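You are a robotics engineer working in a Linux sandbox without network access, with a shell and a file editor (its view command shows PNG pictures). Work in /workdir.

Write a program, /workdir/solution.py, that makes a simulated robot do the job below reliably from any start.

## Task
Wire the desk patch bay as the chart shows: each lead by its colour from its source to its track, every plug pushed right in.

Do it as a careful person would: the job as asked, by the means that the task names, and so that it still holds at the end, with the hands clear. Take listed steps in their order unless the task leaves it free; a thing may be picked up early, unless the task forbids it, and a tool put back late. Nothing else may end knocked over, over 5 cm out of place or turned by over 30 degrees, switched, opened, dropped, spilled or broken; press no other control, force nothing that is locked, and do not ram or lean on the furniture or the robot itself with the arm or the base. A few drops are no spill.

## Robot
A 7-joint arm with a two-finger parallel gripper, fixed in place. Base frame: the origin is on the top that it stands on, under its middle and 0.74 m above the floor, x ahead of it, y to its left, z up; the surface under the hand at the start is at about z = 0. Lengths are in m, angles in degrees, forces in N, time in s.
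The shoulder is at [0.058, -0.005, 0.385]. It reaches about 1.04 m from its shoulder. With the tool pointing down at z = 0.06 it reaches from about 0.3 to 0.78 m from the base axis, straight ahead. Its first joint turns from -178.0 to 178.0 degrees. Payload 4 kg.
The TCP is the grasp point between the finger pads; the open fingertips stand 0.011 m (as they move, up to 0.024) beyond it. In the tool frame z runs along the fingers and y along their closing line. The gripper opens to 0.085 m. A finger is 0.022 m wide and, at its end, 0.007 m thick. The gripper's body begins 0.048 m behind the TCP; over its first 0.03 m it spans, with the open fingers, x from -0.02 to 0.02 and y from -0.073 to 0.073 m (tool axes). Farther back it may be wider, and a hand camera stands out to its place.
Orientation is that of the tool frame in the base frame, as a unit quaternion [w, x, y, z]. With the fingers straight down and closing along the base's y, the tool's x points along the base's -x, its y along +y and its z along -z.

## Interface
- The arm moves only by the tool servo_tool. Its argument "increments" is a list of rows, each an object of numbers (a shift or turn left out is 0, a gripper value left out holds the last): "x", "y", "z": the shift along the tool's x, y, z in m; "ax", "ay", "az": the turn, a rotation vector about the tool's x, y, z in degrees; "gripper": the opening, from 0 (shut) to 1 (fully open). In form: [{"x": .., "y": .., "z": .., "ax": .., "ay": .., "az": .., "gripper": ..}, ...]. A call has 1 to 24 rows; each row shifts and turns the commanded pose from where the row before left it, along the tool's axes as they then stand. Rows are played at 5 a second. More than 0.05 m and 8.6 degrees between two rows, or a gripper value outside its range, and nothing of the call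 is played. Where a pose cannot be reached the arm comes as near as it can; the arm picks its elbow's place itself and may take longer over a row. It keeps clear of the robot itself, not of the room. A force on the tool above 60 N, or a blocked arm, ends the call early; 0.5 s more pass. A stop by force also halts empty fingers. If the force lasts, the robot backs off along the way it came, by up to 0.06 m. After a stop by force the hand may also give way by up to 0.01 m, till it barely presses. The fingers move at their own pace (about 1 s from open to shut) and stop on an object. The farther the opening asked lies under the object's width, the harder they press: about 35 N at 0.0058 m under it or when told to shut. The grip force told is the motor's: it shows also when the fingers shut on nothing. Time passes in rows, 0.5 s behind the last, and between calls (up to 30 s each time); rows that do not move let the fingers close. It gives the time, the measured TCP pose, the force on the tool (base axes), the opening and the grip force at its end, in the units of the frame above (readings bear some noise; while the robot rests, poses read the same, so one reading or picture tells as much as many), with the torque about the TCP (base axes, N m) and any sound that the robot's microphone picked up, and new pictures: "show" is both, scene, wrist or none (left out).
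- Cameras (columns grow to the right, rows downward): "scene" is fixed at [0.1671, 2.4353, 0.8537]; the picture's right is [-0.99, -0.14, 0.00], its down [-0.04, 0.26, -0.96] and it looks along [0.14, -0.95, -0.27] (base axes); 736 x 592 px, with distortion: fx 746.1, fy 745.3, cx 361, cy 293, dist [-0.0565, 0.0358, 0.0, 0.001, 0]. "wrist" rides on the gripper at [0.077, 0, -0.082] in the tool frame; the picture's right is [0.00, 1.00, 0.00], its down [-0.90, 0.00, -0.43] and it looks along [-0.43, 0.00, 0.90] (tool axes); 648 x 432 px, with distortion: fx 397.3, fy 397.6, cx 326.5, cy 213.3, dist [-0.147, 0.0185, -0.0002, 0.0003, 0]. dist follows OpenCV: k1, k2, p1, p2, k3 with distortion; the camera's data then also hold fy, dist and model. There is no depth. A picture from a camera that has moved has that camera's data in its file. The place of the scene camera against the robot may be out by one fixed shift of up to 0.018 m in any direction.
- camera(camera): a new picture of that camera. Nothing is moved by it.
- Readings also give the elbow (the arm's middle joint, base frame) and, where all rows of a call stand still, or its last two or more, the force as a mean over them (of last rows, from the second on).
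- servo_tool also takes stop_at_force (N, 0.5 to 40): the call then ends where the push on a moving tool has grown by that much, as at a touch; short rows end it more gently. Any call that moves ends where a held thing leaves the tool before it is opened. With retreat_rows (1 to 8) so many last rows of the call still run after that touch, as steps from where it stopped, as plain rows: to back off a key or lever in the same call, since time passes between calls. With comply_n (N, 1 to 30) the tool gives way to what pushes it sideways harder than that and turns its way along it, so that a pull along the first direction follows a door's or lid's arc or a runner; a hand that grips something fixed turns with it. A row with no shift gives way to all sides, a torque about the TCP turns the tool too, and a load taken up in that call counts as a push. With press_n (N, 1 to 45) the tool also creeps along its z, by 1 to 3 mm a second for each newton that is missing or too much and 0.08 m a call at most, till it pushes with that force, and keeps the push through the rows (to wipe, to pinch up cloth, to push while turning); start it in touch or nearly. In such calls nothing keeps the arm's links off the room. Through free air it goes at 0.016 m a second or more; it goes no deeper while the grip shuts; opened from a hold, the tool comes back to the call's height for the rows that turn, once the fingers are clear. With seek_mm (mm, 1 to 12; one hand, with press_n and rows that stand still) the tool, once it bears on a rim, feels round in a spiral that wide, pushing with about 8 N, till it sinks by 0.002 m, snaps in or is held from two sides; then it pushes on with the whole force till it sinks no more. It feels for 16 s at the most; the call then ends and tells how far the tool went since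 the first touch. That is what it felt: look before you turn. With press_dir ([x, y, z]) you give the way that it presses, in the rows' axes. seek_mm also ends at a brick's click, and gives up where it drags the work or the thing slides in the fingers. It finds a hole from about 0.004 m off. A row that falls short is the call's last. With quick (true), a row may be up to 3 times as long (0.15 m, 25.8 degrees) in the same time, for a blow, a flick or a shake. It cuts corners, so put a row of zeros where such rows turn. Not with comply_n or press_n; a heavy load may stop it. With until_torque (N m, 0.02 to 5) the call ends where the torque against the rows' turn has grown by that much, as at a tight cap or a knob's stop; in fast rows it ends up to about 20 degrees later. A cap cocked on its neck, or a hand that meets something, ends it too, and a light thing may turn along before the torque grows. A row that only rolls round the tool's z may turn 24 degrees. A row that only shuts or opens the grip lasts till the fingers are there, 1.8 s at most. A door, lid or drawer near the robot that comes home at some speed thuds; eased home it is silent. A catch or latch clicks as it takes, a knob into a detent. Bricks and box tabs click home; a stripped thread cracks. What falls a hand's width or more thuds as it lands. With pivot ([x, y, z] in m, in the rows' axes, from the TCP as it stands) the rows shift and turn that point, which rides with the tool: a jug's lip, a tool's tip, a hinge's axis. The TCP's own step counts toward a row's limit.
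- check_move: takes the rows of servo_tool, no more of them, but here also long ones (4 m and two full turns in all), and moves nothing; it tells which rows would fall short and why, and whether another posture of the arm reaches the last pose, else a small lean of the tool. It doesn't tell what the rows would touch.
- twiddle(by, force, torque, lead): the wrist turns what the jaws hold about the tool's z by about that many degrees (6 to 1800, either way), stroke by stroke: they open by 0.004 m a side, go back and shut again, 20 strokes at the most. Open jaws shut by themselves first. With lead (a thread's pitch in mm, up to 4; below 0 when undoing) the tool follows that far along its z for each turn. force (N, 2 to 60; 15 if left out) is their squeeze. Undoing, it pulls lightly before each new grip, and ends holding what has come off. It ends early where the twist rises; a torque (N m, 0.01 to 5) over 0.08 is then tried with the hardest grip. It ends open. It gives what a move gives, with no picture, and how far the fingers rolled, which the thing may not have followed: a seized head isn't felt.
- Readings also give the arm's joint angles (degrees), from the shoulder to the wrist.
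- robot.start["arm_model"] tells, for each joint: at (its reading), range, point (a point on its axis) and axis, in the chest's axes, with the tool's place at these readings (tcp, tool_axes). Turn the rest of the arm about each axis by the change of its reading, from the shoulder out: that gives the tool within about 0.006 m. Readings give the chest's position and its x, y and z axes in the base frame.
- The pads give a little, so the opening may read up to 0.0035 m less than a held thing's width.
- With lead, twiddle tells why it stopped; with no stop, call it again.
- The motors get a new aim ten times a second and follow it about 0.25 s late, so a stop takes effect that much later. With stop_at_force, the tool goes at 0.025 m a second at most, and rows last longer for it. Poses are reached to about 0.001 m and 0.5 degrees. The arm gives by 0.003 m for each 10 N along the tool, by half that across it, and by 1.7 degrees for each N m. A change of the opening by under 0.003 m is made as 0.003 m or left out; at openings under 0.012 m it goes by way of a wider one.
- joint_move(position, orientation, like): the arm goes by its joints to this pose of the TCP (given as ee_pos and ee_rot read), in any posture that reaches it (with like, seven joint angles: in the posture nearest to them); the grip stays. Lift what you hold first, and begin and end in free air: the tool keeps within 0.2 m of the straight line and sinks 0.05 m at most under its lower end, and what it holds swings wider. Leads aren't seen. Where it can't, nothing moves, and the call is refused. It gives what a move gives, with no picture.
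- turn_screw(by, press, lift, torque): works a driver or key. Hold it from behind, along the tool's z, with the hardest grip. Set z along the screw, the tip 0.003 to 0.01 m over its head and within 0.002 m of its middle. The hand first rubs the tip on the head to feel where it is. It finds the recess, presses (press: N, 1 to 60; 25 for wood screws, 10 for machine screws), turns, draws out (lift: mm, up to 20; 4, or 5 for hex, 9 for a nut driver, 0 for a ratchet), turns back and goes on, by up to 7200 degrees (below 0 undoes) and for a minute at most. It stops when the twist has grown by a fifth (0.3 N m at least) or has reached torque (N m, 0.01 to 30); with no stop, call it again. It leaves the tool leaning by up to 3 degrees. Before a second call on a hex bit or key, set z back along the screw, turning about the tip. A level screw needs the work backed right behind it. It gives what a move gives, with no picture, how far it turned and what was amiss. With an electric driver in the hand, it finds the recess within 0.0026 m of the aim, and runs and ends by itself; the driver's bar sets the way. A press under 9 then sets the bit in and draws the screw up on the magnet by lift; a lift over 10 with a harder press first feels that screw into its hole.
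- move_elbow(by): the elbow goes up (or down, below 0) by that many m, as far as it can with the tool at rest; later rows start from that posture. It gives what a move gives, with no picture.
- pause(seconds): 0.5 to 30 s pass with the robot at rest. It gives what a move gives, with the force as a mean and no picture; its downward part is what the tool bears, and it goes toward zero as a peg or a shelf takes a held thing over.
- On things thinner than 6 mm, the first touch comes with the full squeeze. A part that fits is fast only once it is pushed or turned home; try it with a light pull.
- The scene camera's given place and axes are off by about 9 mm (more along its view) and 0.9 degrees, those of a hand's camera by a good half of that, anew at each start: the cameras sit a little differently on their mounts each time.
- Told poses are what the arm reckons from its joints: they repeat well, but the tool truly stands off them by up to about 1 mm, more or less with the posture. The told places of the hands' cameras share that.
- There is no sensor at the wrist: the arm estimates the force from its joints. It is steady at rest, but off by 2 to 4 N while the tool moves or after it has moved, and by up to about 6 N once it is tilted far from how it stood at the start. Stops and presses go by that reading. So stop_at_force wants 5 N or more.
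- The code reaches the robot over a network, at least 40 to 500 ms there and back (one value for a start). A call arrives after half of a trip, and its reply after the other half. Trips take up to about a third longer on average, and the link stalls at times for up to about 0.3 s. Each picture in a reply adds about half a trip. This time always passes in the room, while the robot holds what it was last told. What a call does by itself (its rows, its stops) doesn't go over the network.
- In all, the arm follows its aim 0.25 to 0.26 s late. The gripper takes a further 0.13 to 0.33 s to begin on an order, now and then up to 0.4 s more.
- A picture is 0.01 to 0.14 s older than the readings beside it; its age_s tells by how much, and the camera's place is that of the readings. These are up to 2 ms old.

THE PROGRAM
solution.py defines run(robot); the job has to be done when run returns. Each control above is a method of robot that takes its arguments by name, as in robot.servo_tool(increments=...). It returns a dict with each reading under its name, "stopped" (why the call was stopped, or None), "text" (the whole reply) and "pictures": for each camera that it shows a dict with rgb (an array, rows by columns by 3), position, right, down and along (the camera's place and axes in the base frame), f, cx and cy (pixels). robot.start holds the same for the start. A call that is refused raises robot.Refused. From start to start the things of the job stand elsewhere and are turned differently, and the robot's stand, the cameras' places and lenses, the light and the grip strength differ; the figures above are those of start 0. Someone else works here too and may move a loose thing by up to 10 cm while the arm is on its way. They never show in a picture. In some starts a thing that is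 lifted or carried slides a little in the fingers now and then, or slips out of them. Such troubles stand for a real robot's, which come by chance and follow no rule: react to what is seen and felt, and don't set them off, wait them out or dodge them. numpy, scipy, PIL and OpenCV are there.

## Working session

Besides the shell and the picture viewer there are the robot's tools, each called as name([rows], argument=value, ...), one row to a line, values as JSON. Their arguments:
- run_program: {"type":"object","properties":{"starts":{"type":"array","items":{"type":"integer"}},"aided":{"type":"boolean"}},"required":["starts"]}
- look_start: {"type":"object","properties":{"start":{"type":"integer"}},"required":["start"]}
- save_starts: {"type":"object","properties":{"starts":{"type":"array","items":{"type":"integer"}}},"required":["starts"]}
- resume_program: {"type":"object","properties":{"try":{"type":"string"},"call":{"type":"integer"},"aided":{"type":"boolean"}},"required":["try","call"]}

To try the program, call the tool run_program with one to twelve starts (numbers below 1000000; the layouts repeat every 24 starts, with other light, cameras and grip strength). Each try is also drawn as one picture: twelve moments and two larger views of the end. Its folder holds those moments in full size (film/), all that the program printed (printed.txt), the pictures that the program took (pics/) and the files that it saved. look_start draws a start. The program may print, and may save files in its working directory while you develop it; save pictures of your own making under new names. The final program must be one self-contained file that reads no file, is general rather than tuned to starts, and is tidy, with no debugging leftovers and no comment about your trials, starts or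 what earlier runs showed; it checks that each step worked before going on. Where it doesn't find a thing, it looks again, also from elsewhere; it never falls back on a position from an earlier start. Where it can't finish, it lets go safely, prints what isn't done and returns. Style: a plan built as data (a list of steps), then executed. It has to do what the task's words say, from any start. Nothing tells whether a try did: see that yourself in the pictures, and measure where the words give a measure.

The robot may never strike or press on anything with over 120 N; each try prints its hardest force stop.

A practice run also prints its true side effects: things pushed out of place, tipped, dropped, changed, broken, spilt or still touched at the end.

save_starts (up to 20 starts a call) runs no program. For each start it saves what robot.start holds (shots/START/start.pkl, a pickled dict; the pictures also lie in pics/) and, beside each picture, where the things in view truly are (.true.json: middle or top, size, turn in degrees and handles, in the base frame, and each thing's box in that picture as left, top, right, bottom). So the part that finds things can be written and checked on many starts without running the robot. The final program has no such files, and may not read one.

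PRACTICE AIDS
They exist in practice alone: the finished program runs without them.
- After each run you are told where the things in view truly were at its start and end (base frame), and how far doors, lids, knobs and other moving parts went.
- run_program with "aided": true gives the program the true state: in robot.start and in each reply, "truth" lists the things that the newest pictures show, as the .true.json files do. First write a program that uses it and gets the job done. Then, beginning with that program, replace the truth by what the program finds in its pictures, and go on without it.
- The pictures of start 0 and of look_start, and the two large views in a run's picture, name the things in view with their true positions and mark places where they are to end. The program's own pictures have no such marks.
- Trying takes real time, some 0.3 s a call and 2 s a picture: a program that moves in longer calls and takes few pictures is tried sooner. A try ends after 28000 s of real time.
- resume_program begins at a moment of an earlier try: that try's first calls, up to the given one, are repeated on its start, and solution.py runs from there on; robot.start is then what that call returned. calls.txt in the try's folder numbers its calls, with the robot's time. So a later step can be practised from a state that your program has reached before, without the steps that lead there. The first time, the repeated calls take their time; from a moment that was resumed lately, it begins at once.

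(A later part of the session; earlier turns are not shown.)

```bash
cd /workdir && ls && wc -l src/*.py && cat src/a_geom.py src/b_arm.py
```

```text
__pycache__
build.sh
core.py
dev.py
e1.py
e2.py
e3.py
e4.py
e5.py
e6.py
ed.py
ev.sh
exp0.py
exp1.py
exp2.py
exp3.py
exp4.py
exp5.py
exp6.py
exp7.py
exp8.py
exp_base.py
kin0.py
lay.py
layouts.pkl
lg.sh
lib0.py
mont.py
p1.py
p2.py
pics
rr.py
runs
shots
solution.py
src
src_v1
src_v2
start0
t1.py
t10.py
t11.py
t12.py
t13.py
t14.py
t15.py
t16.py
t17.py
t18.py
t19.py
t2.py
t20.py
t21.py
t22.py
t23.py
t24.py
t25.py
t26.py
t27.py
t3.py
t4.py
t5.py
t6.py
t7.py
t8.py
t9.py
trace.py
v
  212 src/a_geom.py
  258 src/b_arm.py
  136 src/c_bay.py
   58 src/d_chart.py
  299 src/e_sight.py
  189 src/g_room.py
  322 src/h_plan.py
  416 src/i_job.py
 1890 total
"""Wires the desk patch bay as its chart shows, with the hand camera alone."""
import itertools

import cv2
import numpy as np
from scipy import ndimage
from scipy.optimize import least_squares, linear_sum_assignment
from scipy.spatial import cKDTree
from scipy.spatial.transform import Rotation

UP = np.array([0.0, 0.0, 1.0])


# ---------------------------------------------------------------- geometry

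def unit(v):
    v = np.asarray(v, float)
    return v / np.maximum(np.linalg.norm(v, axis=-1, keepdims=True), 1e-12)


def flat(v):
    return np.asarray(v, float) * [1.0, 1.0, 0.0]


def heading(degrees):
    a = np.radians(degrees)
    return np.stack([np.cos(a), np.sin(a), np.zeros_like(a)], -1)


def bearing(v):
    return np.degrees(np.arctan2(v[..., 1], v[..., 0]))


def wrap(degrees):
    return (degrees + 180.0) % 360.0 - 180.0


def between(a, b):
    return np.degrees(np.arccos(np.clip(np.sum(unit(a) * unit(b), -1), -1.0, 1.0)))


def turn(axis, degrees):
    return Rotation.from_rotvec(unit(axis) * np.radians(degrees)).as_matrix()


def axes(z, x_hint):
    """Rotation matrices with the given z and with x as near to x_hint as it can be."""
    z = unit(z)
    x = unit(x_hint - z * np.sum(z * x_hint, -1, keepdims=True))
    z = np.broadcast_to(z, x.shape)
    return np.stack([x, np.cross(z, x), z], -1)


class Pose:
    """A place p and axes R (as columns) in the base frame."""

    def __init__(self, p, R):
        self.p, self.R = np.asarray(p, float), np.asarray(R, float)

    def __matmul__(self, other):
        return Pose(self.p + self.R @ other.p, self.R @ other.R)

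    def __add__(self, shift):
        return Pose(self.p + shift, self.R)

    def inverse(self):
        return Pose(-self.R.T @ self.p, self.R.T)

    def out(self, points):
        return np.asarray(points, float) @ self.R.T + self.p

    def into(self, points):
        return (np.asarray(points, float) - self.p) @ self.R

    def angle_to(self, other):
        return np.degrees(np.arccos(np.clip((np.sum(self.R * other.R) - 1) / 2, -1.0, 1.0)))

    def toward(self, other, step, angle):
        """Evenly spaced poses from here (left out) to other, at most step and angle apart."""
        count = int(max(1, np.ceil(np.linalg.norm(other.p - self.p) / step),
                        np.ceil(self.angle_to(other) / angle)))
        parts = np.arange(1, count + 1)[:, None] / count
        spins = Rotation.from_rotvec(parts * Rotation.from_matrix(self.R.T @ other.R).as_rotvec())
        return [Pose(self.p + t * (other.p - self.p), self.R @ r)
                for t, r in zip(parts, spins.as_matrix())]


def along_path(poses, step, angle):
    """The poses of a path, its first included, filled in to the given spacing."""
    return [poses[0]] + [p for a, b in zip(poses, poses[1:]) for p in a.toward(b, step, angle)]


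def stacked(poses):
    return np.array([q.p for q in poses]), np.array([q.R for q in poses])


class Box:
    def __init__(self, low, high, pose=None):
        low, high = np.array(low, float), np.array(high, float)
        self.middle, self.half = (low + high) / 2, np.abs(high - low) / 2
        self.pose = pose or Pose(np.zeros(3), np.eye(3))

    def distance(self, points):
        over = np.abs(self.pose.into(points) - self.middle) - self.half
        return np.linalg.norm(np.maximum(over, 0), axis=-1) + np.minimum(over.max(-1), 0)

    def edges(self, spacing):
        """Points along the twelve edges."""
        ticks = [np.linspace(-1, 1, int(np.ceil(2 * h / spacing)) + 1) for h in self.half]
        grid = np.array(list(itertools.product(*ticks)))
        grid = grid[(np.abs(grid) == 1).sum(1) >= 2]
        return self.pose.out(self.middle + grid * self.half)

    def hides(self, eye, points):
        """Whether the box lies on the way from eye to each of the points."""
        start = self.pose.into(eye) - self.middle
        way = self.pose.into(points) - self.middle - start
        way = np.where(np.abs(way) < 1e-9, 1e-9, way)
        a, b = (-self.half - start) / way, (self.half - start) / way
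        near, far = np.minimum(a, b).max(-1), np.maximum(a, b).min(-1)
        return (near < far) & (far > 0) & (near < 1)


# ---------------------------------------------------------------- pictures

class Lens:
    """The hand camera: its optics, and how it truly sits against its told place."""

    def __init__(self, picture, tool):
        self.focal = np.array([picture["f"], picture.get("fy", picture["f"])], float)
        self.centre = np.array([picture["cx"], picture["cy"]], float)
        self.dist = np.array(picture.get("dist", np.zeros(5)), float)
        self.size = np.array(picture["rgb"].shape[1::-1])
        self.told_mount = tool.inverse() @ self.told(picture)
        self.error = Pose(np.zeros(3), np.eye(3))

    @staticmethod
    def told(picture):
        R = np.column_stack([picture["right"], picture["down"], picture["along"]])
        return Pose(picture["position"], Rotation.from_matrix(R).as_matrix())

    @property
    def mount(self):
        return self.told_mount @ self.error

    def pixels(self, points):
        """Pixels of points in the camera's frame; those behind or far aside land off the picture."""
        depth = np.maximum(points[..., 2], 1e-4)
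        x, y = points[..., 0] / depth, points[..., 1] / depth
        r2 = x * x + y * y
        k1, k2, p1, p2, k3 = self.dist
        gain = 1 + r2 * (k1 + r2 * (k2 + r2 * k3))
        bent = np.stack([x * gain + 2 * p1 * x * y + p2 * (r2 + 2 * x * x),
                         y * gain + p1 * (r2 + 2 * y * y) + 2 * p2 * x * y], -1)
        return np.where(r2[..., None] < 3.0, bent * self.focal + self.centre, -1e3)

    def rays(self, pixels):
        """Directions in the camera's frame, scaled to a depth of one."""
        pixels = np.asarray(pixels, float)
        matrix = np.diag([*self.focal, 1.0])
        matrix[:2, 2] = self.centre
        xy = cv2.undistortPointsIter(pixels.reshape(-1, 1, 2), matrix, self.dist, None, None,
                                     (cv2.TERM_CRITERIA_COUNT, 20, 0)).reshape(pixels.shape)
        return np.concatenate([xy, np.ones_like(xy[..., :1])], -1)

    def holds(self, pixels, border=0):
        return np.all((pixels >= border) & (pixels <= self.size - 1 - border), -1)


def sample(image, pixels):
    """The image's values at any array of pixels, interpolated."""
    pixels = np.asarray(pixels, np.float32)
    rows = pixels.reshape(-1, pixels.shape[-2] if pixels.ndim > 2 else 1, 2)
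    parts = [cv2.remap(image, rows[i:i + 30000], None, cv2.INTER_LINEAR)
             for i in range(0, len(rows), 30000)]
    return np.concatenate(parts).reshape(pixels.shape[:-1] + image.shape[2:])


class View:
    """One picture of the hand camera."""

    def __init__(self, lens, picture, tool, gap):
        self.lens, self.tool, self.gap = lens, tool, gap
        self.told = lens.told(picture)
        self.image = np.array(picture["rgb"], np.uint8)
        self.grey = self.rgb.mean(2)
        self.layers = {}

    @property
    def rgb(self):
        return self.image.astype(np.float32)

    @property
    def camera(self):
        return self.told @ self.lens.error

    def pixels(self, points):
        return self.lens.pixels(self.camera.into(points))

    def rays(self, pixels):
        return self.lens.rays(pixels) @ self.camera.R.T

    def on_level(self, pixels, z):
        eye, rays = self.camera.p, self.rays(pixels)
        return eye + rays * (z - eye[2]) / np.minimum(rays[..., 2:], -1e-3)


def level_grid(frame, xs, ys, z=0.0):
    """A grid of points in a frame's x-y plane, with rows along y."""
    x, y = np.meshgrid(xs, ys)
    return frame.out(np.stack([x, y, np.full_like(x, z)], -1))


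# ---------------------------------------------------------------- the robot

FULL_GAP = 0.085
PAD_HALF = 0.011
PAD_END = 0.025


class Halted(Exception):
    """A step did not work; it may be tried again."""


def hand_boxes(gap):
    """The hand's shape in the tool frame at an opening, the two pads first."""
    g = gap / 2
    end = PAD_END - 0.057 * (1 - np.sqrt(1 - ((g - 0.006) / 0.057) ** 2))
    back = end - PAD_END
    sides = [((-PAD_HALF, g, end - 0.037), (PAD_HALF, g + 0.007, end)),
             ((-0.009, g + 0.007, end - 0.04), (0.009, g + 0.013, end - 0.006)),
             ((-0.015, g, back - 0.036), (0.015, g + 0.031, back - 0.013)),
             ((-0.019, g, -0.078), (0.019, 0.062 + g / 4, back - 0.036))]
    boxes = [Box(np.multiply(low, (1, s, 1)), np.multiply(high, (1, s, 1)))
             for low, high in sides for s in (1, -1)]
    camera = Pose((0.08, 0, -0.092), turn((0, 1, 0), -25.5))
    return boxes + [Box((-0.019, -0.043, -0.1), (0.019, 0.043, -0.048)),
                    Box((-0.056, -0.018, -0.121), (-0.03, 0.018, -0.082)),
                    Box((-0.016, -0.022, -0.021), (0.016, 0.022, 0.019), camera),
                    Box((-0.06, -0.008, -0.005), (0, 0.008, 0.005), camera),
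                    Box((0.03, -0.05, -0.166), (0.079, 0.05, -0.141)),
                    Box((-0.038, -0.026, -0.26), (0.038, 0.026, -0.1)),
                    Box((-0.026, -0.038, -0.26), (0.026, 0.038, -0.1)),
                    Box((-0.046, -0.046, -0.355), (0.046, 0.046, -0.26))]


class Joints:
    """A close model of the arm: a ball joint, an elbow and another ball joint."""

    SWIVELS = np.arange(-60.0, 61.0, 10.0)

    def __init__(self, start):
        model = start["arm_model"]
        points = np.array(model["point"]) + start["chest position"]
        tcp = np.array(model["tcp"]) + start["chest position"]
        self.shoulder = np.append(points[0, :2], points[1, 2])
        self.upper, self.lower, self.hand = (
            np.linalg.norm(a - b) for a, b in
            ((points[3], points[1]), (points[5], points[3]), (tcp, points[5])))
        self.low, self.high = np.array(model["range"], float).T
        self.at, self.axes, self.points = np.array(model["at"], float), unit(model["axis"]), points
        self.tool = Pose(tcp, np.transpose(model["tool_axes"]))

    def slack(self, q):
        return np.minimum(q - self.low, self.high - q)

    def chain(self, q):
        """At these joint angles: the tool's pose, the elbow's height, and how each joint moves them."""
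        spins = Rotation.from_rotvec(self.axes * (q - self.at)[:, None], degrees=True).as_matrix()
        links = [Pose(point - spin @ point, spin) for point, spin in zip(self.points, spins)]
        links = list(itertools.accumulate(links, Pose.__matmul__))
        tool, (p, R) = links[-1] @ self.tool, stacked(links)
        ways, points = np.einsum("nij,knj->kni", R, [self.axes, self.points])
        points += p
        effect = np.hstack([np.cross(ways, tool.p - points) / self.hand, ways]).T
        lift = np.cross(ways, points[3] - points)[:, 2] * (np.arange(7) < 3)
        return tool, points[3, 2], effect, lift

    def step(self, q, pose, urge=0.0):
        """Joint angles nearer to a pose, clear of their ends, and by urge with a higher elbow."""
        tool, _, effect, lift = self.chain(q)
        spin = Rotation.from_matrix(pose.R @ tool.R.T).as_rotvec()
        miss = np.append((pose.p - tool.p) / self.hand, spin)
        inverse = effect.T @ np.linalg.inv(effect @ effect.T + 1e-3 * np.eye(6))
        ends = np.sign((self.low + self.high) / 2 - q) * np.maximum(30 - self.slack(q), 0)
        drift = ends * (0.1 + urge / 2) + lift * urge * 120
        return q + np.degrees(inverse @ miss) + drift - inverse @ effect @ drift, np.linalg.norm(miss)

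    def relaxed(self, q):
        """The posture with the elbow raised if it has sunk to one side, and by how much."""
        pose, height, *_ = self.chain(q)
        better = q
        for _ in range(15):
            better = self.step(better, pose, 1.0)[0]
        gain = self.chain(better)[1] - height
        return (better, gain) if gain > 0.015 else (q, 0.0)

    def leg(self, q, poses):
        """How many steps of a path may be made before the posture is seen to again."""
        motion = np.cumsum([a.angle_to(b) + 150 * np.linalg.norm(a.p - b.p)
                            for a, b in zip(poses, poses[1:])])
        return int(np.clip(np.sum(motion < min(self.slack(q)[[4, 6]].min() + 20, 110)), 3, 24))

    def can_track(self, q, path):
        """Whether the joints, moving as little as they can, follow a path from a posture."""
        poses = along_path(path, 0.03, 7)
        while len(poses) > 1:
            q = self.relaxed(q)[0]
            count = self.leg(q, poses)
            for pose in poses[1:count + 1]:
                q, miss = self.step(self.step(q, pose)[0], pose)
                if miss > 0.05 or self.slack(q).min() < 3:
                    return False
            poses = poses[count:]
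        return True

    def solve(self, p, R):
        """Joint angles by pose, elbow swivel and wrist flip, and the reach to spare by pose."""
        span = p - self.hand * R[:, :, 2] - self.shoulder
        length = np.linalg.norm(span, axis=1)
        spare = self.upper + self.lower - length
        line = unit(span)
        length = np.clip(length, self.upper - self.lower + 1e-3, self.upper + self.lower - 1e-4)
        ahead = (self.upper ** 2 - self.lower ** 2 + length ** 2) / (2 * length)
        above = unit(UP - line * line[:, 2:])
        swivel = np.radians(self.SWIVELS)[None, :, None]
        aside = above[:, None] * np.cos(swivel) + np.cross(line, above)[:, None] * np.sin(swivel)
        elbow = (line * ahead[:, None])[:, None] + aside * np.sqrt(
            self.upper ** 2 - ahead ** 2)[:, None, None]
        upper, lower = unit(elbow), unit((line * length[:, None])[:, None] - elbow)
        hinge = unit(np.cross(upper, lower))
        lean = np.where(np.sum(flat(upper) * np.cross(hinge, UP), -1) < 0, -1.0, 1.0)
        q1 = bearing(upper * lean[..., None])
        q2 = lean * between(upper, UP)
        pivot = heading(q1 + 90)
        q3 = np.degrees(np.arctan2(np.sum(np.cross(hinge, pivot) * upper, -1),
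                                   np.sum(hinge * pivot, -1)))
        forearm = np.stack([np.cross(hinge, lower), hinge, lower], -2)
        wrist = forearm @ (R * [-1.0, -1.0, 1.0])[:, None]
        q5 = -np.degrees(np.arctan2(wrist[..., 1, 2], wrist[..., 0, 2]))
        q6 = np.degrees(np.arccos(np.clip(wrist[..., 2, 2], -1, 1)))
        q7 = -np.degrees(np.arctan2(wrist[..., 2, 1], -wrist[..., 2, 0]))
        arm = [q1, q2, q3, between(upper, lower)]
        return np.stack([np.stack(arm + [q5, q6, q7], -1),
                         np.stack(arm + [wrap(q5 + 180), -q6, wrap(q7 + 180)], -1)], 2), spare

    def ease(self, p, R):
        """How comfortably each pose is reached, in degrees to spare; below zero it is not."""
        q, spare = self.solve(p, R)
        slack = self.slack(q)[..., 0, [1, 3, 5]].min(-1)
        slack = (slack - np.maximum(np.abs(self.SWIVELS) - 30, 0) / 3).max(1)
        return np.minimum(slack - 3, (spare - 0.008) * 1000)

    def costs(self, p, R):
        """The joint angles and their cost, by pose, swivel and flip; 100 or more is out of reach."""
        q, spare = self.solve(p, R)
        slack = self.slack(q)
        stretch = np.maximum(1 - spare / 0.06, 0) ** 2 + 100.0 * (spare < 0.008)
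        return q, (np.sum(np.maximum(1 - slack / [40, 20, 40, 15, 60, 20, 60], 0) ** 2, -1)
                   + (self.SWIVELS[:, None] / 60) ** 2 + stretch[:, None, None]
                   + np.maximum(1 - np.abs(q[..., 5]) / 20, 0) ** 2 + 100.0 * (slack.min(-1) < 3))

    def strain(self, p, R, flipped=None):
        """By pose: the cost of its best posture, with a little more for a flip of the wrist."""
        cost = self.costs(p, R)[1].min(1)
        if flipped is not None:
            cost[:, int(not flipped)] += 1.0
        return cost.min(1)

    def postures(self, path):
        """Yields postures at a path's first pose from which the joints can follow it."""
        q, cost = self.costs(*stacked(path[:1]))
        q, cost, kinds = q.reshape(-1, 7), (cost + [0.0, 1.0]).ravel(), set()
        for k in np.argsort(cost)[:np.sum(cost < 100)]:
            kind = (q[k, 5] > 0, q[k, 6] > 0)
            if kind not in kinds:
                kinds.add(kind)
                if self.can_track(q[k], path):
                    yield q[k]

    def manage(self, path):
        return next(self.postures(path), None) is not None


class Arm:
    """Moves the tool by poses in the base frame, and takes the hand camera's pictures."""

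    def __init__(self, robot):
        self.robot = robot
        self.note(robot.start)
        self.joints = Joints(robot.start)
        self.lens = Lens(robot.start["pictures"]["wrist"], self.pose)

    def note(self, reply):
        w, x, y, z = reply["ee_rot"]
        self.pose = Pose(reply["ee_pos"], Rotation.from_quat([x, y, z, w]).as_matrix())
        self.gap = reply["finger_gap"]
        self.force = np.array(reply["wrist_force"], float)
        self.angles = np.array(reply["joint angles"], float)
        return reply

    @staticmethod
    def rows(poses):
        rows = []
        for a, b in zip(poses, poses[1:]):
            step = a.inverse() @ b
            values = [*step.p, *Rotation.from_matrix(step.R).as_rotvec(degrees=True)]
            rows.append(dict(zip(("x", "y", "z", "ax", "ay", "az"), map(float, values))))
        return rows

    def servo(self, rows, **options):
        return self.note(self.robot.servo_tool(increments=rows, **options))

    def follow(self, path, step=0.04, angle=8.0):
        """Goes through the poses with the elbow kept up; False if the arm falls short of them."""
        poses = along_path([self.pose, *path], step, angle)
        far = len(poses) > 8
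        while len(poses) > 1:
            rise = self.joints.relaxed(self.angles)[1] if far else 0.0
            if rise:
                self.note(self.robot.move_elbow(by=float(rise)))
            count = self.joints.leg(self.angles, poses)
            leg, poses = poses[:count + 1], poses[count:]
            stopped = self.servo(self.rows(leg))["stopped"]
            if stopped:
                raise Halted(f"a move was stopped: {stopped}")
            if np.linalg.norm(self.pose.p - leg[-1].p) > 0.015 or self.pose.angle_to(leg[-1]) > 5:
                return False
        return True

    def move(self, path, **options):
        if not self.follow(path, **options):
            raise Halted("the arm fell short of its way")

    def shift(self, by, step=0.01, **options):
        """Shifts the commanded pose, which under load is not the measured one."""
        return self.servo(self.rows(along_path([self.pose, self.pose + by], step, 8))[:24], **options)

    def can_follow(self, path):
        if not self.joints.can_track(self.angles, [self.pose, *path]):
            return False
        poses = along_path([self.pose, *path], 0.5, 90)
        while len(poses) > 25:
            detours = [a.angle_to(b) + 200 * np.linalg.norm(a.p - b.p) for a, b in zip(poses, poses[2:])]
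            del poses[1 + int(np.argmin(detours))]
        return "robot's body" not in self.robot.check_move(increments=self.rows(poses))["text"]

    def swing(self, pose, posture):
        """Goes by the joints to a pose in a posture."""
        x, y, z, w = Rotation.from_matrix(pose.R).as_quat().tolist()
        like = np.clip(posture, self.joints.low, self.joints.high).tolist()
        try:
            self.note(self.robot.joint_move(position=pose.p.tolist(), orientation=[w, x, y, z],
                                            like=like))
        except self.robot.Refused:
            return False
        return True

    def open_to(self, gap):
        return self.servo([{"gripper": float(np.clip(gap / FULL_GAP, 0, 1))}])

    def look(self, wait=1):
        reply = self.servo([{"x": 0.0}] * wait, show="wrist")
        return View(self.lens, reply["pictures"]["wrist"], self.pose, self.gap)

    def aimed(self, eye, target, up):
        """The tool's pose that puts the camera at eye, on target, with up at the picture's top."""
        down, left, along = axes(np.subtract(target, eye), -np.asarray(up, float)).T
        return Pose(eye, np.column_stack([-left, down, along])) @ self.lens.mount.inverse()
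```

```bash
cd /workdir && cat src/g_room.py src/h_plan.py
```

```text
# ---------------------------------------------------------------- free room and routes

PLATE = Box((-0.15, -0.22, 0.065), (0.12, 0.22, 0.1))
DANGLE = 0.35


class Room:
    """What the hand has to keep clear of: solids, standing plugs, and the cables between them."""

    def __init__(self, arm):
        self.arm = arm
        shoulder = arm.joints.shoulder
        self.solids = {"plate": PLATE,
                       "column": Box(flat(shoulder) - [0.05, 0.05, 0], shoulder + [0.05, 0.05, 0.06])}
        self.pegs, self.cords = {}, {}
        self.shapes = {}
        self.front = np.zeros(3)

    def shape(self, gap):
        """The hand's boxes, and points on the outlines of its fingers and of the rest."""
        key = round(gap, 3)
        if key not in self.shapes:
            boxes = hand_boxes(key)
            self.shapes[key] = boxes, [np.concatenate([box.edges(0.012) for box in part])
                                       for part in (boxes[:4], boxes[4:])]
        return self.shapes[key]

    def clearance(self, p, R, gap):
        """By pose: the room round the fingers (the table left out), and round the rest of the hand."""
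        result = []
        for k, outline in enumerate(self.shape(gap)[1]):
            points = outline @ R.transpose(0, 2, 1) + p[:, None]
            least = points[..., 2].min(1) if k else np.full(len(p), 1.0)
            for solid in self.solids.values():
                least = np.minimum(least, solid.distance(points).min(1))
            result.append(least)
        if "chart" in self.solids:
            joints = self.arm.joints
            wrist = p - joints.hand * R[:, :, 2]
            forearm = wrist + np.multiply.outer((0.0, 0.08, 0.16), unit(joints.shoulder + UP * 0.2 - wrist))
            result[1] = np.minimum(result[1], self.solids["chart"].distance(forearm).min(0) - 0.065)
        return result

    def distances(self, p, R, gap, things):
        """By pose and by point of these things: its distance from the hand."""
        points = np.concatenate([[UP * 9.0], *things])
        local = (points - p[:, None]) @ R
        return np.min([box.distance(local) for box in self.shape(gap)[0]], 0)

    def brush(self, p, R, gap):
        """By pose: how much the hand is in the way of the cables."""
        return np.sqrt(ramp(self.distances(p, R, gap, self.cords.values()), 0.015, -0.01).sum(1) + 1) - 1

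    def passable(self, path, gap, hang):
        p, R = stacked(along_path(path, 0.025, 8))
        ease = self.arm.joints.ease(p, R)
        if ease.min() < min(0.0, ease[0] - 2, ease[-1] - 2):
            return False
        leads = [*self.pegs.values(), *self.cords.values()]
        rooms = [(np.minimum(np.minimum(*self.clearance(p, R, gap)), p[:, 2] - PAD_END), 0.025),
                 (self.distances(p, R, gap, leads).min(1), 0.035)]
        if hang:
            below = p[:, None] - UP * np.linspace(0.05, hang - 0.06, 10)[:, None]
            near = [solid.distance(below).min(1) for solid in self.solids.values()]
            near += [cKDTree(points).query(below)[0].min(1) for points in leads]
            rooms.append((np.min(near, 0), 0.09))
        return all(room.min() >= min(margin, room[0] - 0.004, room[-1] - 0.004) for room, margin in rooms)

    def eased(self, path):
        """The path with the hand leaning in or out where the arm would not reach it well."""
        joints, leans = self.arm.joints, np.arange(-40, 41, 10)
        options = [Pose(pose.p, turn(np.cross(UP, pose.p - joints.shoulder), lean) @ pose.R)
                   for pose in path for lean in leans]
        cost = joints.strain(*stacked(options)).reshape(len(path), -1) + np.abs(leans) / 20
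        return [options[k * len(leans) + best] for k, best in enumerate(cost.argmin(1))]

    def raised(self, pose, height, hang=0.0):
        """The pose lifted to a height, and drawn in or out to where the arm reaches it well.

        With a dangling lead the hand also comes upright, as far as the wrist allows.
        """
        joints = self.arm.joints
        pose = pose + UP * max(height - pose.p[2], 0.0)
        if hang:
            down = unit(unit(flat(pose.p - joints.shoulder)) * 0.55 * ramp(height, 0.42, 0.6) - UP)
            pose = Pose(pose.p, turn(np.cross(pose.R[:, 2], down), between(pose.R[:, 2], down)) @ pose.R)
        wrist = pose.p - joints.hand * pose.R[:, 2] - joints.shoulder
        near, far = (np.sqrt(max(r ** 2 - wrist[2] ** 2, 0.03)) for r in (0.36, 0.69))
        out = np.linalg.norm(wrist[:2])
        pose = pose + unit(flat(wrist)) * (np.clip(out, near, far) - out)
        return pose if joints.ease(*stacked([pose]))[0] > 2 else self.eased([pose])[0]

    def arc(self, start, goal, long_way):
        """Poses from start to goal that carry the wrist round the robot and turn the hand evenly."""
        joints = self.arm.joints

        def parts(pose):
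            wrist = pose.p - joints.hand * pose.R[:, 2] - joints.shoulder
            R = turn(UP, -bearing(wrist)) @ pose.R
            tilt = unit(np.cross(-UP, R[:, 2])) * between(-UP, R[:, 2])
            yaw = bearing(Rotation.from_rotvec(-tilt, degrees=True).apply(R[:, 0]))
            return np.array([bearing(wrist), yaw, *tilt, np.linalg.norm(wrist[:2]), wrist[2]])

        first = parts(start)
        change = parts(goal) - first
        change[:2] = wrap(change[:2])
        change[1] -= 360 * np.sign(change[1]) * long_way
        count = max(int(np.abs(change[:5]).max() // 30) + 1, 4)
        poses = []
        for v in first + np.arange(1, count + 1)[:, None] / count * change:
            R = (turn(UP, v[0]) @ Rotation.from_rotvec(v[2:5], degrees=True).as_matrix()
                 @ axes(-UP, heading(v[1])))
            wrist = joints.shoulder + heading(v[0]) * v[5] + UP * v[6]
            poses.append(Pose(wrist + joints.hand * R[:, 2], R))
        return poses

    def routes(self, start, goal, gap, hang):
        """Free paths from start to goal: one for each way round that the hand may turn."""
        shapes = [(height, 0.0) for height in (0.0, 0.16, 0.3, 0.42)]
        if hang:
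            shapes = itertools.product(hang + np.array([0.04, 0.11, 0.18, 0.25]), (0.0, 0.08, 0.16))
        for long_way, options in zip((False, True), itertools.tee(shapes)):
            for height, bow in options:
                a, b = (self.raised(q, height, hang) if height else q for q in (start, goal))
                arc = self.arc(a, b, long_way)
                arc = [pose + self.front * bow * np.sin(np.pi * (k + 1) / len(arc)) for k, pose in enumerate(arc)]
                if self.passable([start, a, *arc, goal], gap, hang):
                    yield [a, *arc, goal]
                    break

    def travel(self, goal, then=(), hang=0.0):
        """Goes to goal in a posture from which the poses in then can be followed.

        hang is the length of what dangles from the hand.
        """
        arm = self.arm
        height = 0.6 if hang else 0.42
        perch = self.raised(goal, height, hang)
        for posture in [None, *arm.joints.postures([perch, goal, *then])]:
            if posture is not None and not (self.rise(height, hang) and arm.swing(perch, posture)):
                continue
            for route in self.routes(arm.pose, goal, arm.gap, hang):
                if arm.can_follow([*route, *then]):
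                    arm.move(route, step=0.025 if hang else 0.045)
                    if np.linalg.norm(arm.pose.p - goal.p) < 0.02 and arm.pose.angle_to(goal) < 4:
                        return True
        return False

    def rise(self, height, hang=0.0):
        arm = self.arm
        top = self.raised(arm.pose, height, hang)
        for path in ([arm.pose, top], [arm.pose, arm.pose + UP * 0.08, top]):
            if self.passable(path, arm.gap, 0.0):
                arm.move(path[1:], step=0.03)
                return True
        return False

    def onward(self, grip, path):
        """The poses from a grip to the end of a path, with a dangling lead and in one posture."""
        for route in self.routes(grip.lifted, path[0], 2 * grip.radius, DANGLE):
            poses = [grip.lifted, *route, *path[1:]]
            if self.arm.joints.postures([grip.before, grip.pose, *poses]):
                return poses
        return None

    def viewpoints(self, target, distances, elevations):
        """Free and reachable tool poses that see target above the fingers, the nearest first."""
        arm = self.arm
        poses = []
        for distance, elevation, side, roll in itertools.product(
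                distances, np.radians(elevations), np.arange(0.0, 360.0, 30.0), np.arange(0.0, 360.0, 45.0)):
            way = heading(side) * np.cos(elevation) + UP * np.sin(elevation)
            eye, up = target + way * distance, turn(way, roll) @ -unit(heading(side) - way * (way @ heading(side)))
            if not any(solid.hides(eye, target + way * 0.02) for solid in self.solids.values()):
                poses.append(arm.aimed(eye, target - up * distance * 0.15, up))
        if not poses:
            return []
        p, R = stacked(poses)
        strain = arm.joints.strain(p, R, arm.angles[5] < 0)
        keep = np.flatnonzero((strain < 3) & (p[:, 2] > 0.08) & (R[:, 2, 2] < -0.4))
        cost = (strain + np.linalg.norm(p - arm.pose.p, axis=1) / 0.5
                + [pose.angle_to(arm.pose) / 120 for pose in poses])
        keep = keep[np.argsort(cost[keep])][:250]
        if len(keep):
            room = np.minimum(np.minimum(*self.clearance(p[keep], R[keep], arm.gap)),
                              self.distances(p[keep], R[keep], arm.gap, self.cords.values()).min(1))
            keep = keep[room > 0.04]
        return [poses[k] for k in keep]

# ---------------------------------------------------------------- grips and carries

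OPEN = 0.028
RELEASE = 0.024
HOVER = 0.012
REST = 0.24
LEAN = 45.0
PLUG_ANGLES = (30, 35, 40, 45, 50, 55)


def plug_bite(height):
    """How far the pads reach past a plug's axis: to the ground if that is near."""
    return max(height - 0.0006, 0.0057) if height < 0.014 else 0.008


class Grip:
    """A tool pose that pinches a plug or a piece of cable, and what it costs."""

    def __init__(self, plug, side, angle, bite, flip=False, radius=PLUG_RADIUS):
        """The hand comes from `side`, at `angle` to the plug, and reaches `bite` past its axis."""
        sin, cos = np.sin(np.radians(angle)), np.cos(np.radians(angle))
        R = axes(plug.way * cos - side * sin, plug.way * sin + side * cos)
        corner = np.array([-PAD_HALF * np.sign(cos), 0.0, PAD_END])
        p = plug.at(-0.005 * np.sign(cos)) - side * bite - R @ corner
        self.pose = Pose(p, R * [-1, -1, 1] if flip else R)
        self.plug, self.side, self.angle, self.bite, self.flip = plug, side, angle, bite, flip
        self.held = plug.moved(self.pose.inverse())
        self.radius, self.cost = radius, 0.0

    @property
    def before(self):
        return self.pose + (self.side * 0.04 - self.pose.R[:, 2] * 0.03)

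    @property
    def lifted(self):
        return self.pose + UP * 0.06

    @property
    def drop_height(self):
        """How high the held thing's middle is let go, with all of it just over the table."""
        return max(self.radius, self.bite) + 0.003 + TIP * abs(self.plug.way[2])

    def fitted(self, plug):
        """The same grip for a corrected plug."""
        side = unit(self.side - plug.way * (self.side @ plug.way))
        bite = plug_bite(plug.middle[2]) if plug.middle[2] < 0.02 else self.bite
        return Grip(plug, side, self.angle, bite, self.flip)


def held_at(angle):
    """A plug in the tool's frame, as a grip at this angle takes it off the table."""
    return Grip(Plug(UP, heading(0.0)), UP, angle, plug_bite(PLUG_RADIUS)).held


def upright(held, facing, tip, lean=0.0):
    """The tool's pose that holds a plug straight down, the fingers leaning toward `facing`.

    With lean, the plug's boot is tipped toward `facing`, so that the cable hangs on that side.
    """
    R = (turn(np.cross(UP, facing), lean) @ axes(-UP, -facing)
         @ axes(held.way, np.array([1.0, 0.0, -1.0])).T)
    return Pose(tip - R @ held.at(TIP), R)


def wrapping(facing, way):
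    """The cost of a cable that leaves the hand this way: behind the fingers it winds round them."""
    return (np.maximum(between(facing, way) - 60, 0) / 30) ** 2


class Planner:
    CELL = 0.005

    def __init__(self, room, sight):
        self.room, self.sight = room, sight
        self.joints, self.bay = room.arm.joints, sight.bay
        self.back = self.bay.R[:, 1]
        self.known, self.shunned = {}, []
        self.taken = self.fan = None

    def map_table(self, views, but):
        ticks = np.arange(-0.75, 0.75, self.CELL)
        self.taken = ~self.sight.bare(views, level_grid(self.bay, ticks, ticks, 0.002 - BAY_HEIGHT), but)
        self.known.clear()

    def clutter(self, points):
        """Whether anything but bare table is under these points."""
        cells = np.clip(np.rint((self.bay.into(points) + 0.75) / self.CELL), 0, len(self.taken) - 1)
        return self.taken[cells[..., 1].astype(int), cells[..., 0].astype(int)] | (
            PLATE.distance(flat(points) + UP * 0.08) < 0.03)

    def strip(self, start, way, length, width):
        """The share of a strip of the table that is not bare."""
        return self.clutter(level_grid(Pose(start, axes(UP, way)), np.arange(0.0, length, 0.007),
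                                       np.arange(-width / 2, width / 2, 0.007))).mean()

    def crowding(self, p, R, gap, margin, but=None):
        """By pose: a cost for what is near the hand, and 100 or more for what is in its way."""
        room = self.room
        fingers, body = room.clearance(p, R, gap)
        pegs = room.distances(p, R, gap, [v for k, v in room.pegs.items() if k != but]).min(1) - PLUG_RADIUS
        return (100.0 * ((fingers < margin) | (body < 0.008) | (pegs < 0.003))
                + ramp(body, 0.03, 0.008) + ramp(pegs, 0.012, 0.003) + room.brush(p, R, gap))

    def priced(self, grips, gap, views):
        """The grips that can be taken, the cheapest first."""
        if not grips:
            return []
        p, R = stacked([grip.pose for grip in grips])
        before = stacked([grip.before for grip in grips])[0]
        cost = np.maximum(self.joints.strain(p, R), self.joints.strain(before, R)) + [g.cost for g in grips]
        keep = np.argsort(cost)[:min(np.sum(cost < 100), 400)]
        if not len(keep):
            return []
        grips, p, R, before, cost = [grips[k] for k in keep], p[keep], R[keep], before[keep], cost[keep]
        cost += self.crowding(p, R, gap, 0.0003) + self.crowding(before, R, gap, 0.003) / 2
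        ends = np.array(list(itertools.product((-PAD_HALF, 0.0, PAD_HALF), (-0.007, 0.0, 0.007), (-1, 1))))
        ends = np.column_stack([ends[:, 0], ends[:, 2] * (gap / 2 + 0.004 + ends[:, 1]), np.full(18, PAD_END)])
        ends = ends @ R.transpose(0, 2, 1) + p[:, None]
        cost += 100.0 * (ends[..., 2].min(1) < -0.0015)
        if views:
            low = ends[..., 2] < 0.012
            cost += 3 * np.sum(~self.sight.bare(views, flat(ends) + UP * 0.002) & low, 1) / (low.sum(1) + 0.1)
        for pose in self.shunned:
            cost += 3.0 * ((np.linalg.norm(p - pose.p, axis=1) < 0.02) & (R[:, :, 2] @ pose.R[:, 2] > 0.9))
        for grip, value in zip(grips, cost):
            grip.cost = value
        return sorted((grip for grip in grips if grip.cost < 50), key=lambda grip: grip.cost)

    def plug_grips(self, plug, views, angles=PLUG_ANGLES, flips=(False,)):
        top = axes(plug.way, UP + self.back * 1e-3)[:, 0]
        height = plug.middle[2] - self.sight.ground(plug.middle)
        rolls = (0,) if height < 0.014 else np.arange(-180, 180, 20)
        grips = [Grip(plug, turn(plug.way, roll) @ top, angle, plug_bite(height), flip)
                 for roll, angle, flip in itertools.product(rolls, angles, flips)]
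        return self.priced([grip for grip in grips if grip.pose.R[2, 2] < -0.3], OPEN, views)

    def any_grips(self, plugs, pieces, views):
        """Grips that are good enough to move a lead: on a plug from any side, or on the cable."""
        angles, flips = range(30, 151, 15), (False, True)
        grips = []
        for piece, skew, angle, flip in itertools.product(pieces, range(-36, 37, 18), angles, flips):
            skewed = Plug(piece.middle, turn(UP, skew) @ piece.way)
            grips.append(Grip(skewed, UP, angle, CABLE_RADIUS + 0.001, flip, CABLE_RADIUS))
            grips[-1].cost = 1.5 + abs(angle - 90) / 60 + (skew / 36) ** 2 + 2 * (1 - piece.score)
        grips = self.priced(grips, OPEN, views)
        grips += [grip for plug in plugs for grip in self.plug_grips(plug, views, angles, flips)]
        return sorted(grips, key=lambda grip: grip.cost)

    def entries(self, socket, held):
        """(cost, facing) for the ways to hold a plug over a socket, the cheapest first."""
        facings = heading(bearing(self.back) + np.arange(0.0, 360.0, 10.0))
        p, R = stacked([upright(held, facing, self.bay.out(SOCKETS[socket])) for facing in facings])
        cost = np.maximum(self.joints.strain(p - UP * SHAFT, R), self.joints.strain(p + UP * 0.12, R))
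        cost += self.crowding(p - UP * SHAFT, R, RELEASE, 0.001, socket)
        cost += np.mean([self.crowding(p + UP * rise, R, RELEASE, 0.001, socket) for rise in (0.0, 0.04)], 0)
        return sorted(((c, f) for c, f in zip(cost, facings) if c < 30), key=lambda entry: entry[0])

    def carry_cost(self, held, path):
        """The cost of what is near the hand and its plug on a path, and of the arm's strain."""
        p, R = stacked(along_path(path, 0.03, 15))
        plug = held.at(np.linspace(0.0, TIP, 4)) @ R.transpose(0, 2, 1) + p[:, None]
        near = cKDTree(np.concatenate([[UP * 9.0], *self.room.cords.values()])).query(plug)[0].min(1)
        return (self.crowding(p, R, 2 * PLUG_RADIUS, 0.003).max() + self.joints.strain(p, R).max()
                + ramp(near, 0.02, 0.005).sum() / 2)

    def descent(self, held, mouth, facing, top):
        """From the carrying height down to just above a socket, while the plug comes upright."""
        return [*self.room.eased([upright(held, facing, flat(mouth) + UP * top, LEAN),
                             upright(held, facing, flat(mouth) + UP * min(top - 0.03, 0.14), LEAN / 3)]),
                upright(held, facing, mouth + UP * 0.05), upright(held, facing, mouth + UP * HOVER)]

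    def orbits(self, start, goal, track, height):
        """(cost, path) that take a tethered plug round its track toward goal, the hand upright.

        The cost is that of the twist that this puts into the cable.
        """
        anchor = flat(self.bay.out(SOCKETS[track]))
        first, last = flat(start.p) - anchor, flat(goal.p) - anchor
        yaw = bearing(start.R[:, 1]) + 90
        turned = wrap(bearing(goal.R[:, 1]) + 90 - bearing(last) - yaw + bearing(first))
        radii = (min(np.linalg.norm(first), 0.13), 0.07, min(np.linalg.norm(last), 0.13))
        swing = wrap(bearing(last) - bearing(first))
        for swing in [swing] + [swing - 360 * np.sign(swing)] * bool(abs(swing) > 120):
            path = [Pose(anchor + heading(bearing(first) + swing * t) * np.interp(t, (0, 0.4, 1), radii)
                         + UP * max(height - 0.04 * (t == 0), start.p[2]),
                         axes(-UP, heading(yaw + (swing + turned) * t))) for t in np.arange(6) / 6]
            yield (((turned - swing) / 120) ** 2,
                   [start + (UP * 0.04 - unit(first) * 0.01), *self.room.eased(path)])

    def crossings(self, start, held, track, source, facing):
        """(cost, path) that take a tethered plug over the cables to its source, the cheapest first."""
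        options = []
        for top in (0.13, 0.17, 0.21):
            descent = self.descent(held, self.bay.out(SOCKETS[source]), facing, top)
            for cost, path in self.orbits(start, descent[-1], track, top + 0.05):
                options.append((cost + self.carry_cost(held, path + descent[:2]) + 8 * top, path + descent))
        return sorted((option for option in options if option[0] < 50), key=lambda option: option[0])

    def returns(self, start, grip, track):
        """Paths that lay a tethered plug back at its rest, the cheapest first."""
        options = []
        for degrees, height in itertools.product((0, 10, -10), (0.1, 0.16, 0.22)):
            rest = self.rest(track, self.fan[track] + degrees)
            laid = Grip(rest, UP, grip.angle, 0.0, grip.flip).pose + UP * 0.002
            above = laid + (UP * 0.05 - rest.way * 0.02)
            for cost, path in self.orbits(start, laid, track, height):
                path += [above, laid]
                options.append((cost / 3 + self.carry_cost(grip.held, path) + 4 * height + abs(degrees) / 10, path))
        return [path for cost, path in sorted(options, key=lambda option: option[0]) if cost < 50]

    def to_second(self, plug, views, track, source):
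        """(cost, grip, facing, path) for a lead's second plug, the cheapest first."""
        anchor = self.bay.out(SOCKETS[track])
        home = anchor - self.bay.out(SOCKETS[source])
        pairs = []
        for grip in self.plug_grips(plug, views):
            entries = [(cost + wrapping(facing, home) + between(facing, -self.back) / 60, facing)
                       for cost, facing in self.entries_at(source, grip.angle)]
            grip.cost += wrapping(np.cross(UP, grip.pose.R[:, 1]), flat(plug.middle - anchor))
            pairs += [(grip.cost + cost + abs(grip.angle - 42) / 30, grip, facing)
                      for cost, facing in sorted(entries, key=lambda entry: entry[0])[:6:2]]
        plans = []
        for cost, grip, facing in sorted(pairs, key=lambda pair: pair[0])[:16]:
            for extra, path in self.crossings(grip.pose, grip.held, track, source, facing):
                if self.joints.postures([grip.before, grip.pose, *path]):
                    plans.append((cost + extra, grip, facing, path))
                    break
            if len(plans) == 5:
                break
        return sorted(plans, key=lambda plan: plan[0])

    def entries_at(self, socket, angle):
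        key = (socket, angle)
            self.known[key] = self.entries(socket, held_at(angle))

    def rest(self, track, degrees):
        """A lead's second plug as it waits on the table, so many degrees off the bay's front."""
        way = turn(UP, degrees) @ -self.back
        return Plug(flat(self.bay.out(SOCKETS[track])) + way * REST + UP * PLUG_RADIUS, way)

    def litter(self, rest):
        return self.strip(rest.at(-0.1), rest.way, 0.17, 0.07)

    def rest_cost(self, track, rest):
        """The cost of laying a plug at a rest, and of gripping it there if it lies a little askew."""
        plugs = [Plug(rest.at(-0.015), turn(UP, skew) @ rest.way) for skew in (-12, 12)]
        again = np.mean([min([grip.cost for grip in self.plug_grips(plug, (), (40, 50))], default=12)
                         for plug in plugs])
        entries = [(cost + wrapping(facing, rest.way), facing) for cost, facing in self.entries_at(track, 45)]
        cost, facing = min(entries, key=lambda entry: entry[0], default=(0.0, rest.way))
        path = self.laying(held_at(45), track, facing, rest)[:-2]
        return again + cost + min(self.carry_cost(held_at(45), path), 12) + 20 * self.litter(rest)

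    def spread_fan(self):
        """Chooses for each track the way in which its lead is laid out, side by side with the rest."""
        angles, fans, before = np.arange(-90.0, 91.0, 7.5), [(0.0, [])], None
        for column in range(6):
            rests = [self.rest((TRACK, column), degrees) for degrees in angles]
            options = []
            for degrees, rest in zip(angles, rests):
                apart = [np.cross(q.way, rest.middle - q.middle)[2] for q in before] if before else [1.0]
                costs = [cost + 8 * ramp(gap, 0.085, 0.0) ** 2 for (cost, _), gap in zip(fans, apart)]
                best = int(np.argmin(costs))
                options.append((costs[best] + self.rest_cost((TRACK, column), rest) + (degrees / 60) ** 2,
                                fans[best][1] + [degrees]))
            fans, before = options, rests
        self.fan = {(TRACK, column): degrees for column, degrees in enumerate(min(fans)[1])}

    def rests(self, track):
        """(cost, plug) for the places near the planned one where a second plug may wait."""
        rests = [(self.rest(track, self.fan[track] + off), off) for off in (0, 7, -7, 15, -15, 25, -25)]
        return [(self.rest_cost(track, rest) + (off / 10) ** 2, rest) for rest, off in rests]

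    def laying(self, held, socket, facing, rest):
        """The path that lays a dangling plug down at its rest and ends over the other one's socket."""
        mouth = self.bay.out(SOCKETS[socket])
        yaw = wrap(bearing(facing) - bearing(rest.way))
        stops = ((0.26, 0.3, 0.0, LEAN), (0.21, 0.21, 0.0, LEAN), (0.14, 0.135, 0.1, LEAN),
                 (0.07, 0.115, 0.4, LEAN), (0.035, 0.11, 0.8, 25))
        path = [upright(held, turn(UP, yaw * part) @ rest.way, flat(mouth) + rest.way * out + UP * height, lean)
                for out, height, part, lean in stops]
        return self.room.eased(path) + [upright(held, facing, mouth + UP * rise) for rise in (0.045, HOVER)]

    def to_first(self, held, socket, rests, entries):
        """(cost, facing, rest, path) for a lead's first plug, the cheapest first."""
        pairs = [(cost + extra + wrapping(facing, rest.way) + between(facing, rest.way) / 60, facing, rest)
                 for cost, facing in entries for extra, rest in rests]
        plans = []
        for cost, facing, rest in sorted(pairs, key=lambda pair: pair[0])[:40:2]:
            path = self.laying(held, socket, facing, rest)
            cost += self.carry_cost(held, path[:-2])
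            if cost < 80 and self.joints.postures(path):
                plans.append((cost, facing, rest, path))
                if len(plans) == 4:
                    break
        return sorted(plans, key=lambda plan: plan[0])

    def lanes(self, grip, track):
        """Paths that lay a gripped lead out on bare table, where a plug is then easily taken."""
        by_plug = grip.radius == PLUG_RADIUS
        angle = np.median([a for a in PLUG_ANGLES if self.entries_at(track, a)] or [45])
        ends = level_grid(self.bay, np.arange(-0.45, 0.46, 0.05), np.arange(-0.3, 0.2, 0.04), -BAY_HEIGHT)
        ends = flat(ends.reshape(-1, 3))
        ends = ends[~self.clutter(ends[:, None] + 0.04 * heading(np.arange(0.0, 360.0, 30.0))).any(1)]
        lanes = []
        for way, twist in itertools.product(heading(np.arange(0.0, 360.0, 22.5)), (180,) if by_plug else (90, -90)):
            spin = turn(UP, bearing(way) + twist - bearing(grip.plug.way))
            laid = Pose(spin @ (grip.pose.p - grip.plug.middle) + UP * grip.drop_height, spin @ grip.pose.R)
            later = [Plug(way * length + UP * PLUG_RADIUS, turn(UP, skew) @ way) for length, skew in
                     (((0, 170), (0, 190)) if by_plug else itertools.product((0.15, 0.22), (-25, 25)))]
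            poses = [laid, laid + (way * 0.33 + UP * 0.36), *(Grip(q, UP, angle, 0.0057).pose for q in later)]
            strain = np.max([self.joints.strain(ends + q.p, np.tile(q.R, (len(ends), 1, 1))) for q in poses], 0)
            for end, cost in zip(ends[strain < 3], strain[strain < 3]):
                clutter = self.strip(end - way * 0.08, way, 0.48 if by_plug else 0.4, 0.13)
                if clutter < 0.1:
                    lanes.append((cost + 30 * clutter, [pose + end for pose in poses]))
        lanes = [(cost + self.crowding(*stacked(poses), OPEN, 0.0003).max(), poses[1::-1])
                 for cost, poses in sorted(lanes, key=lambda lane: lane[0])[:80]]
        return [path for cost, path in sorted(lanes, key=lambda lane: lane[0]) if cost < 50]
```

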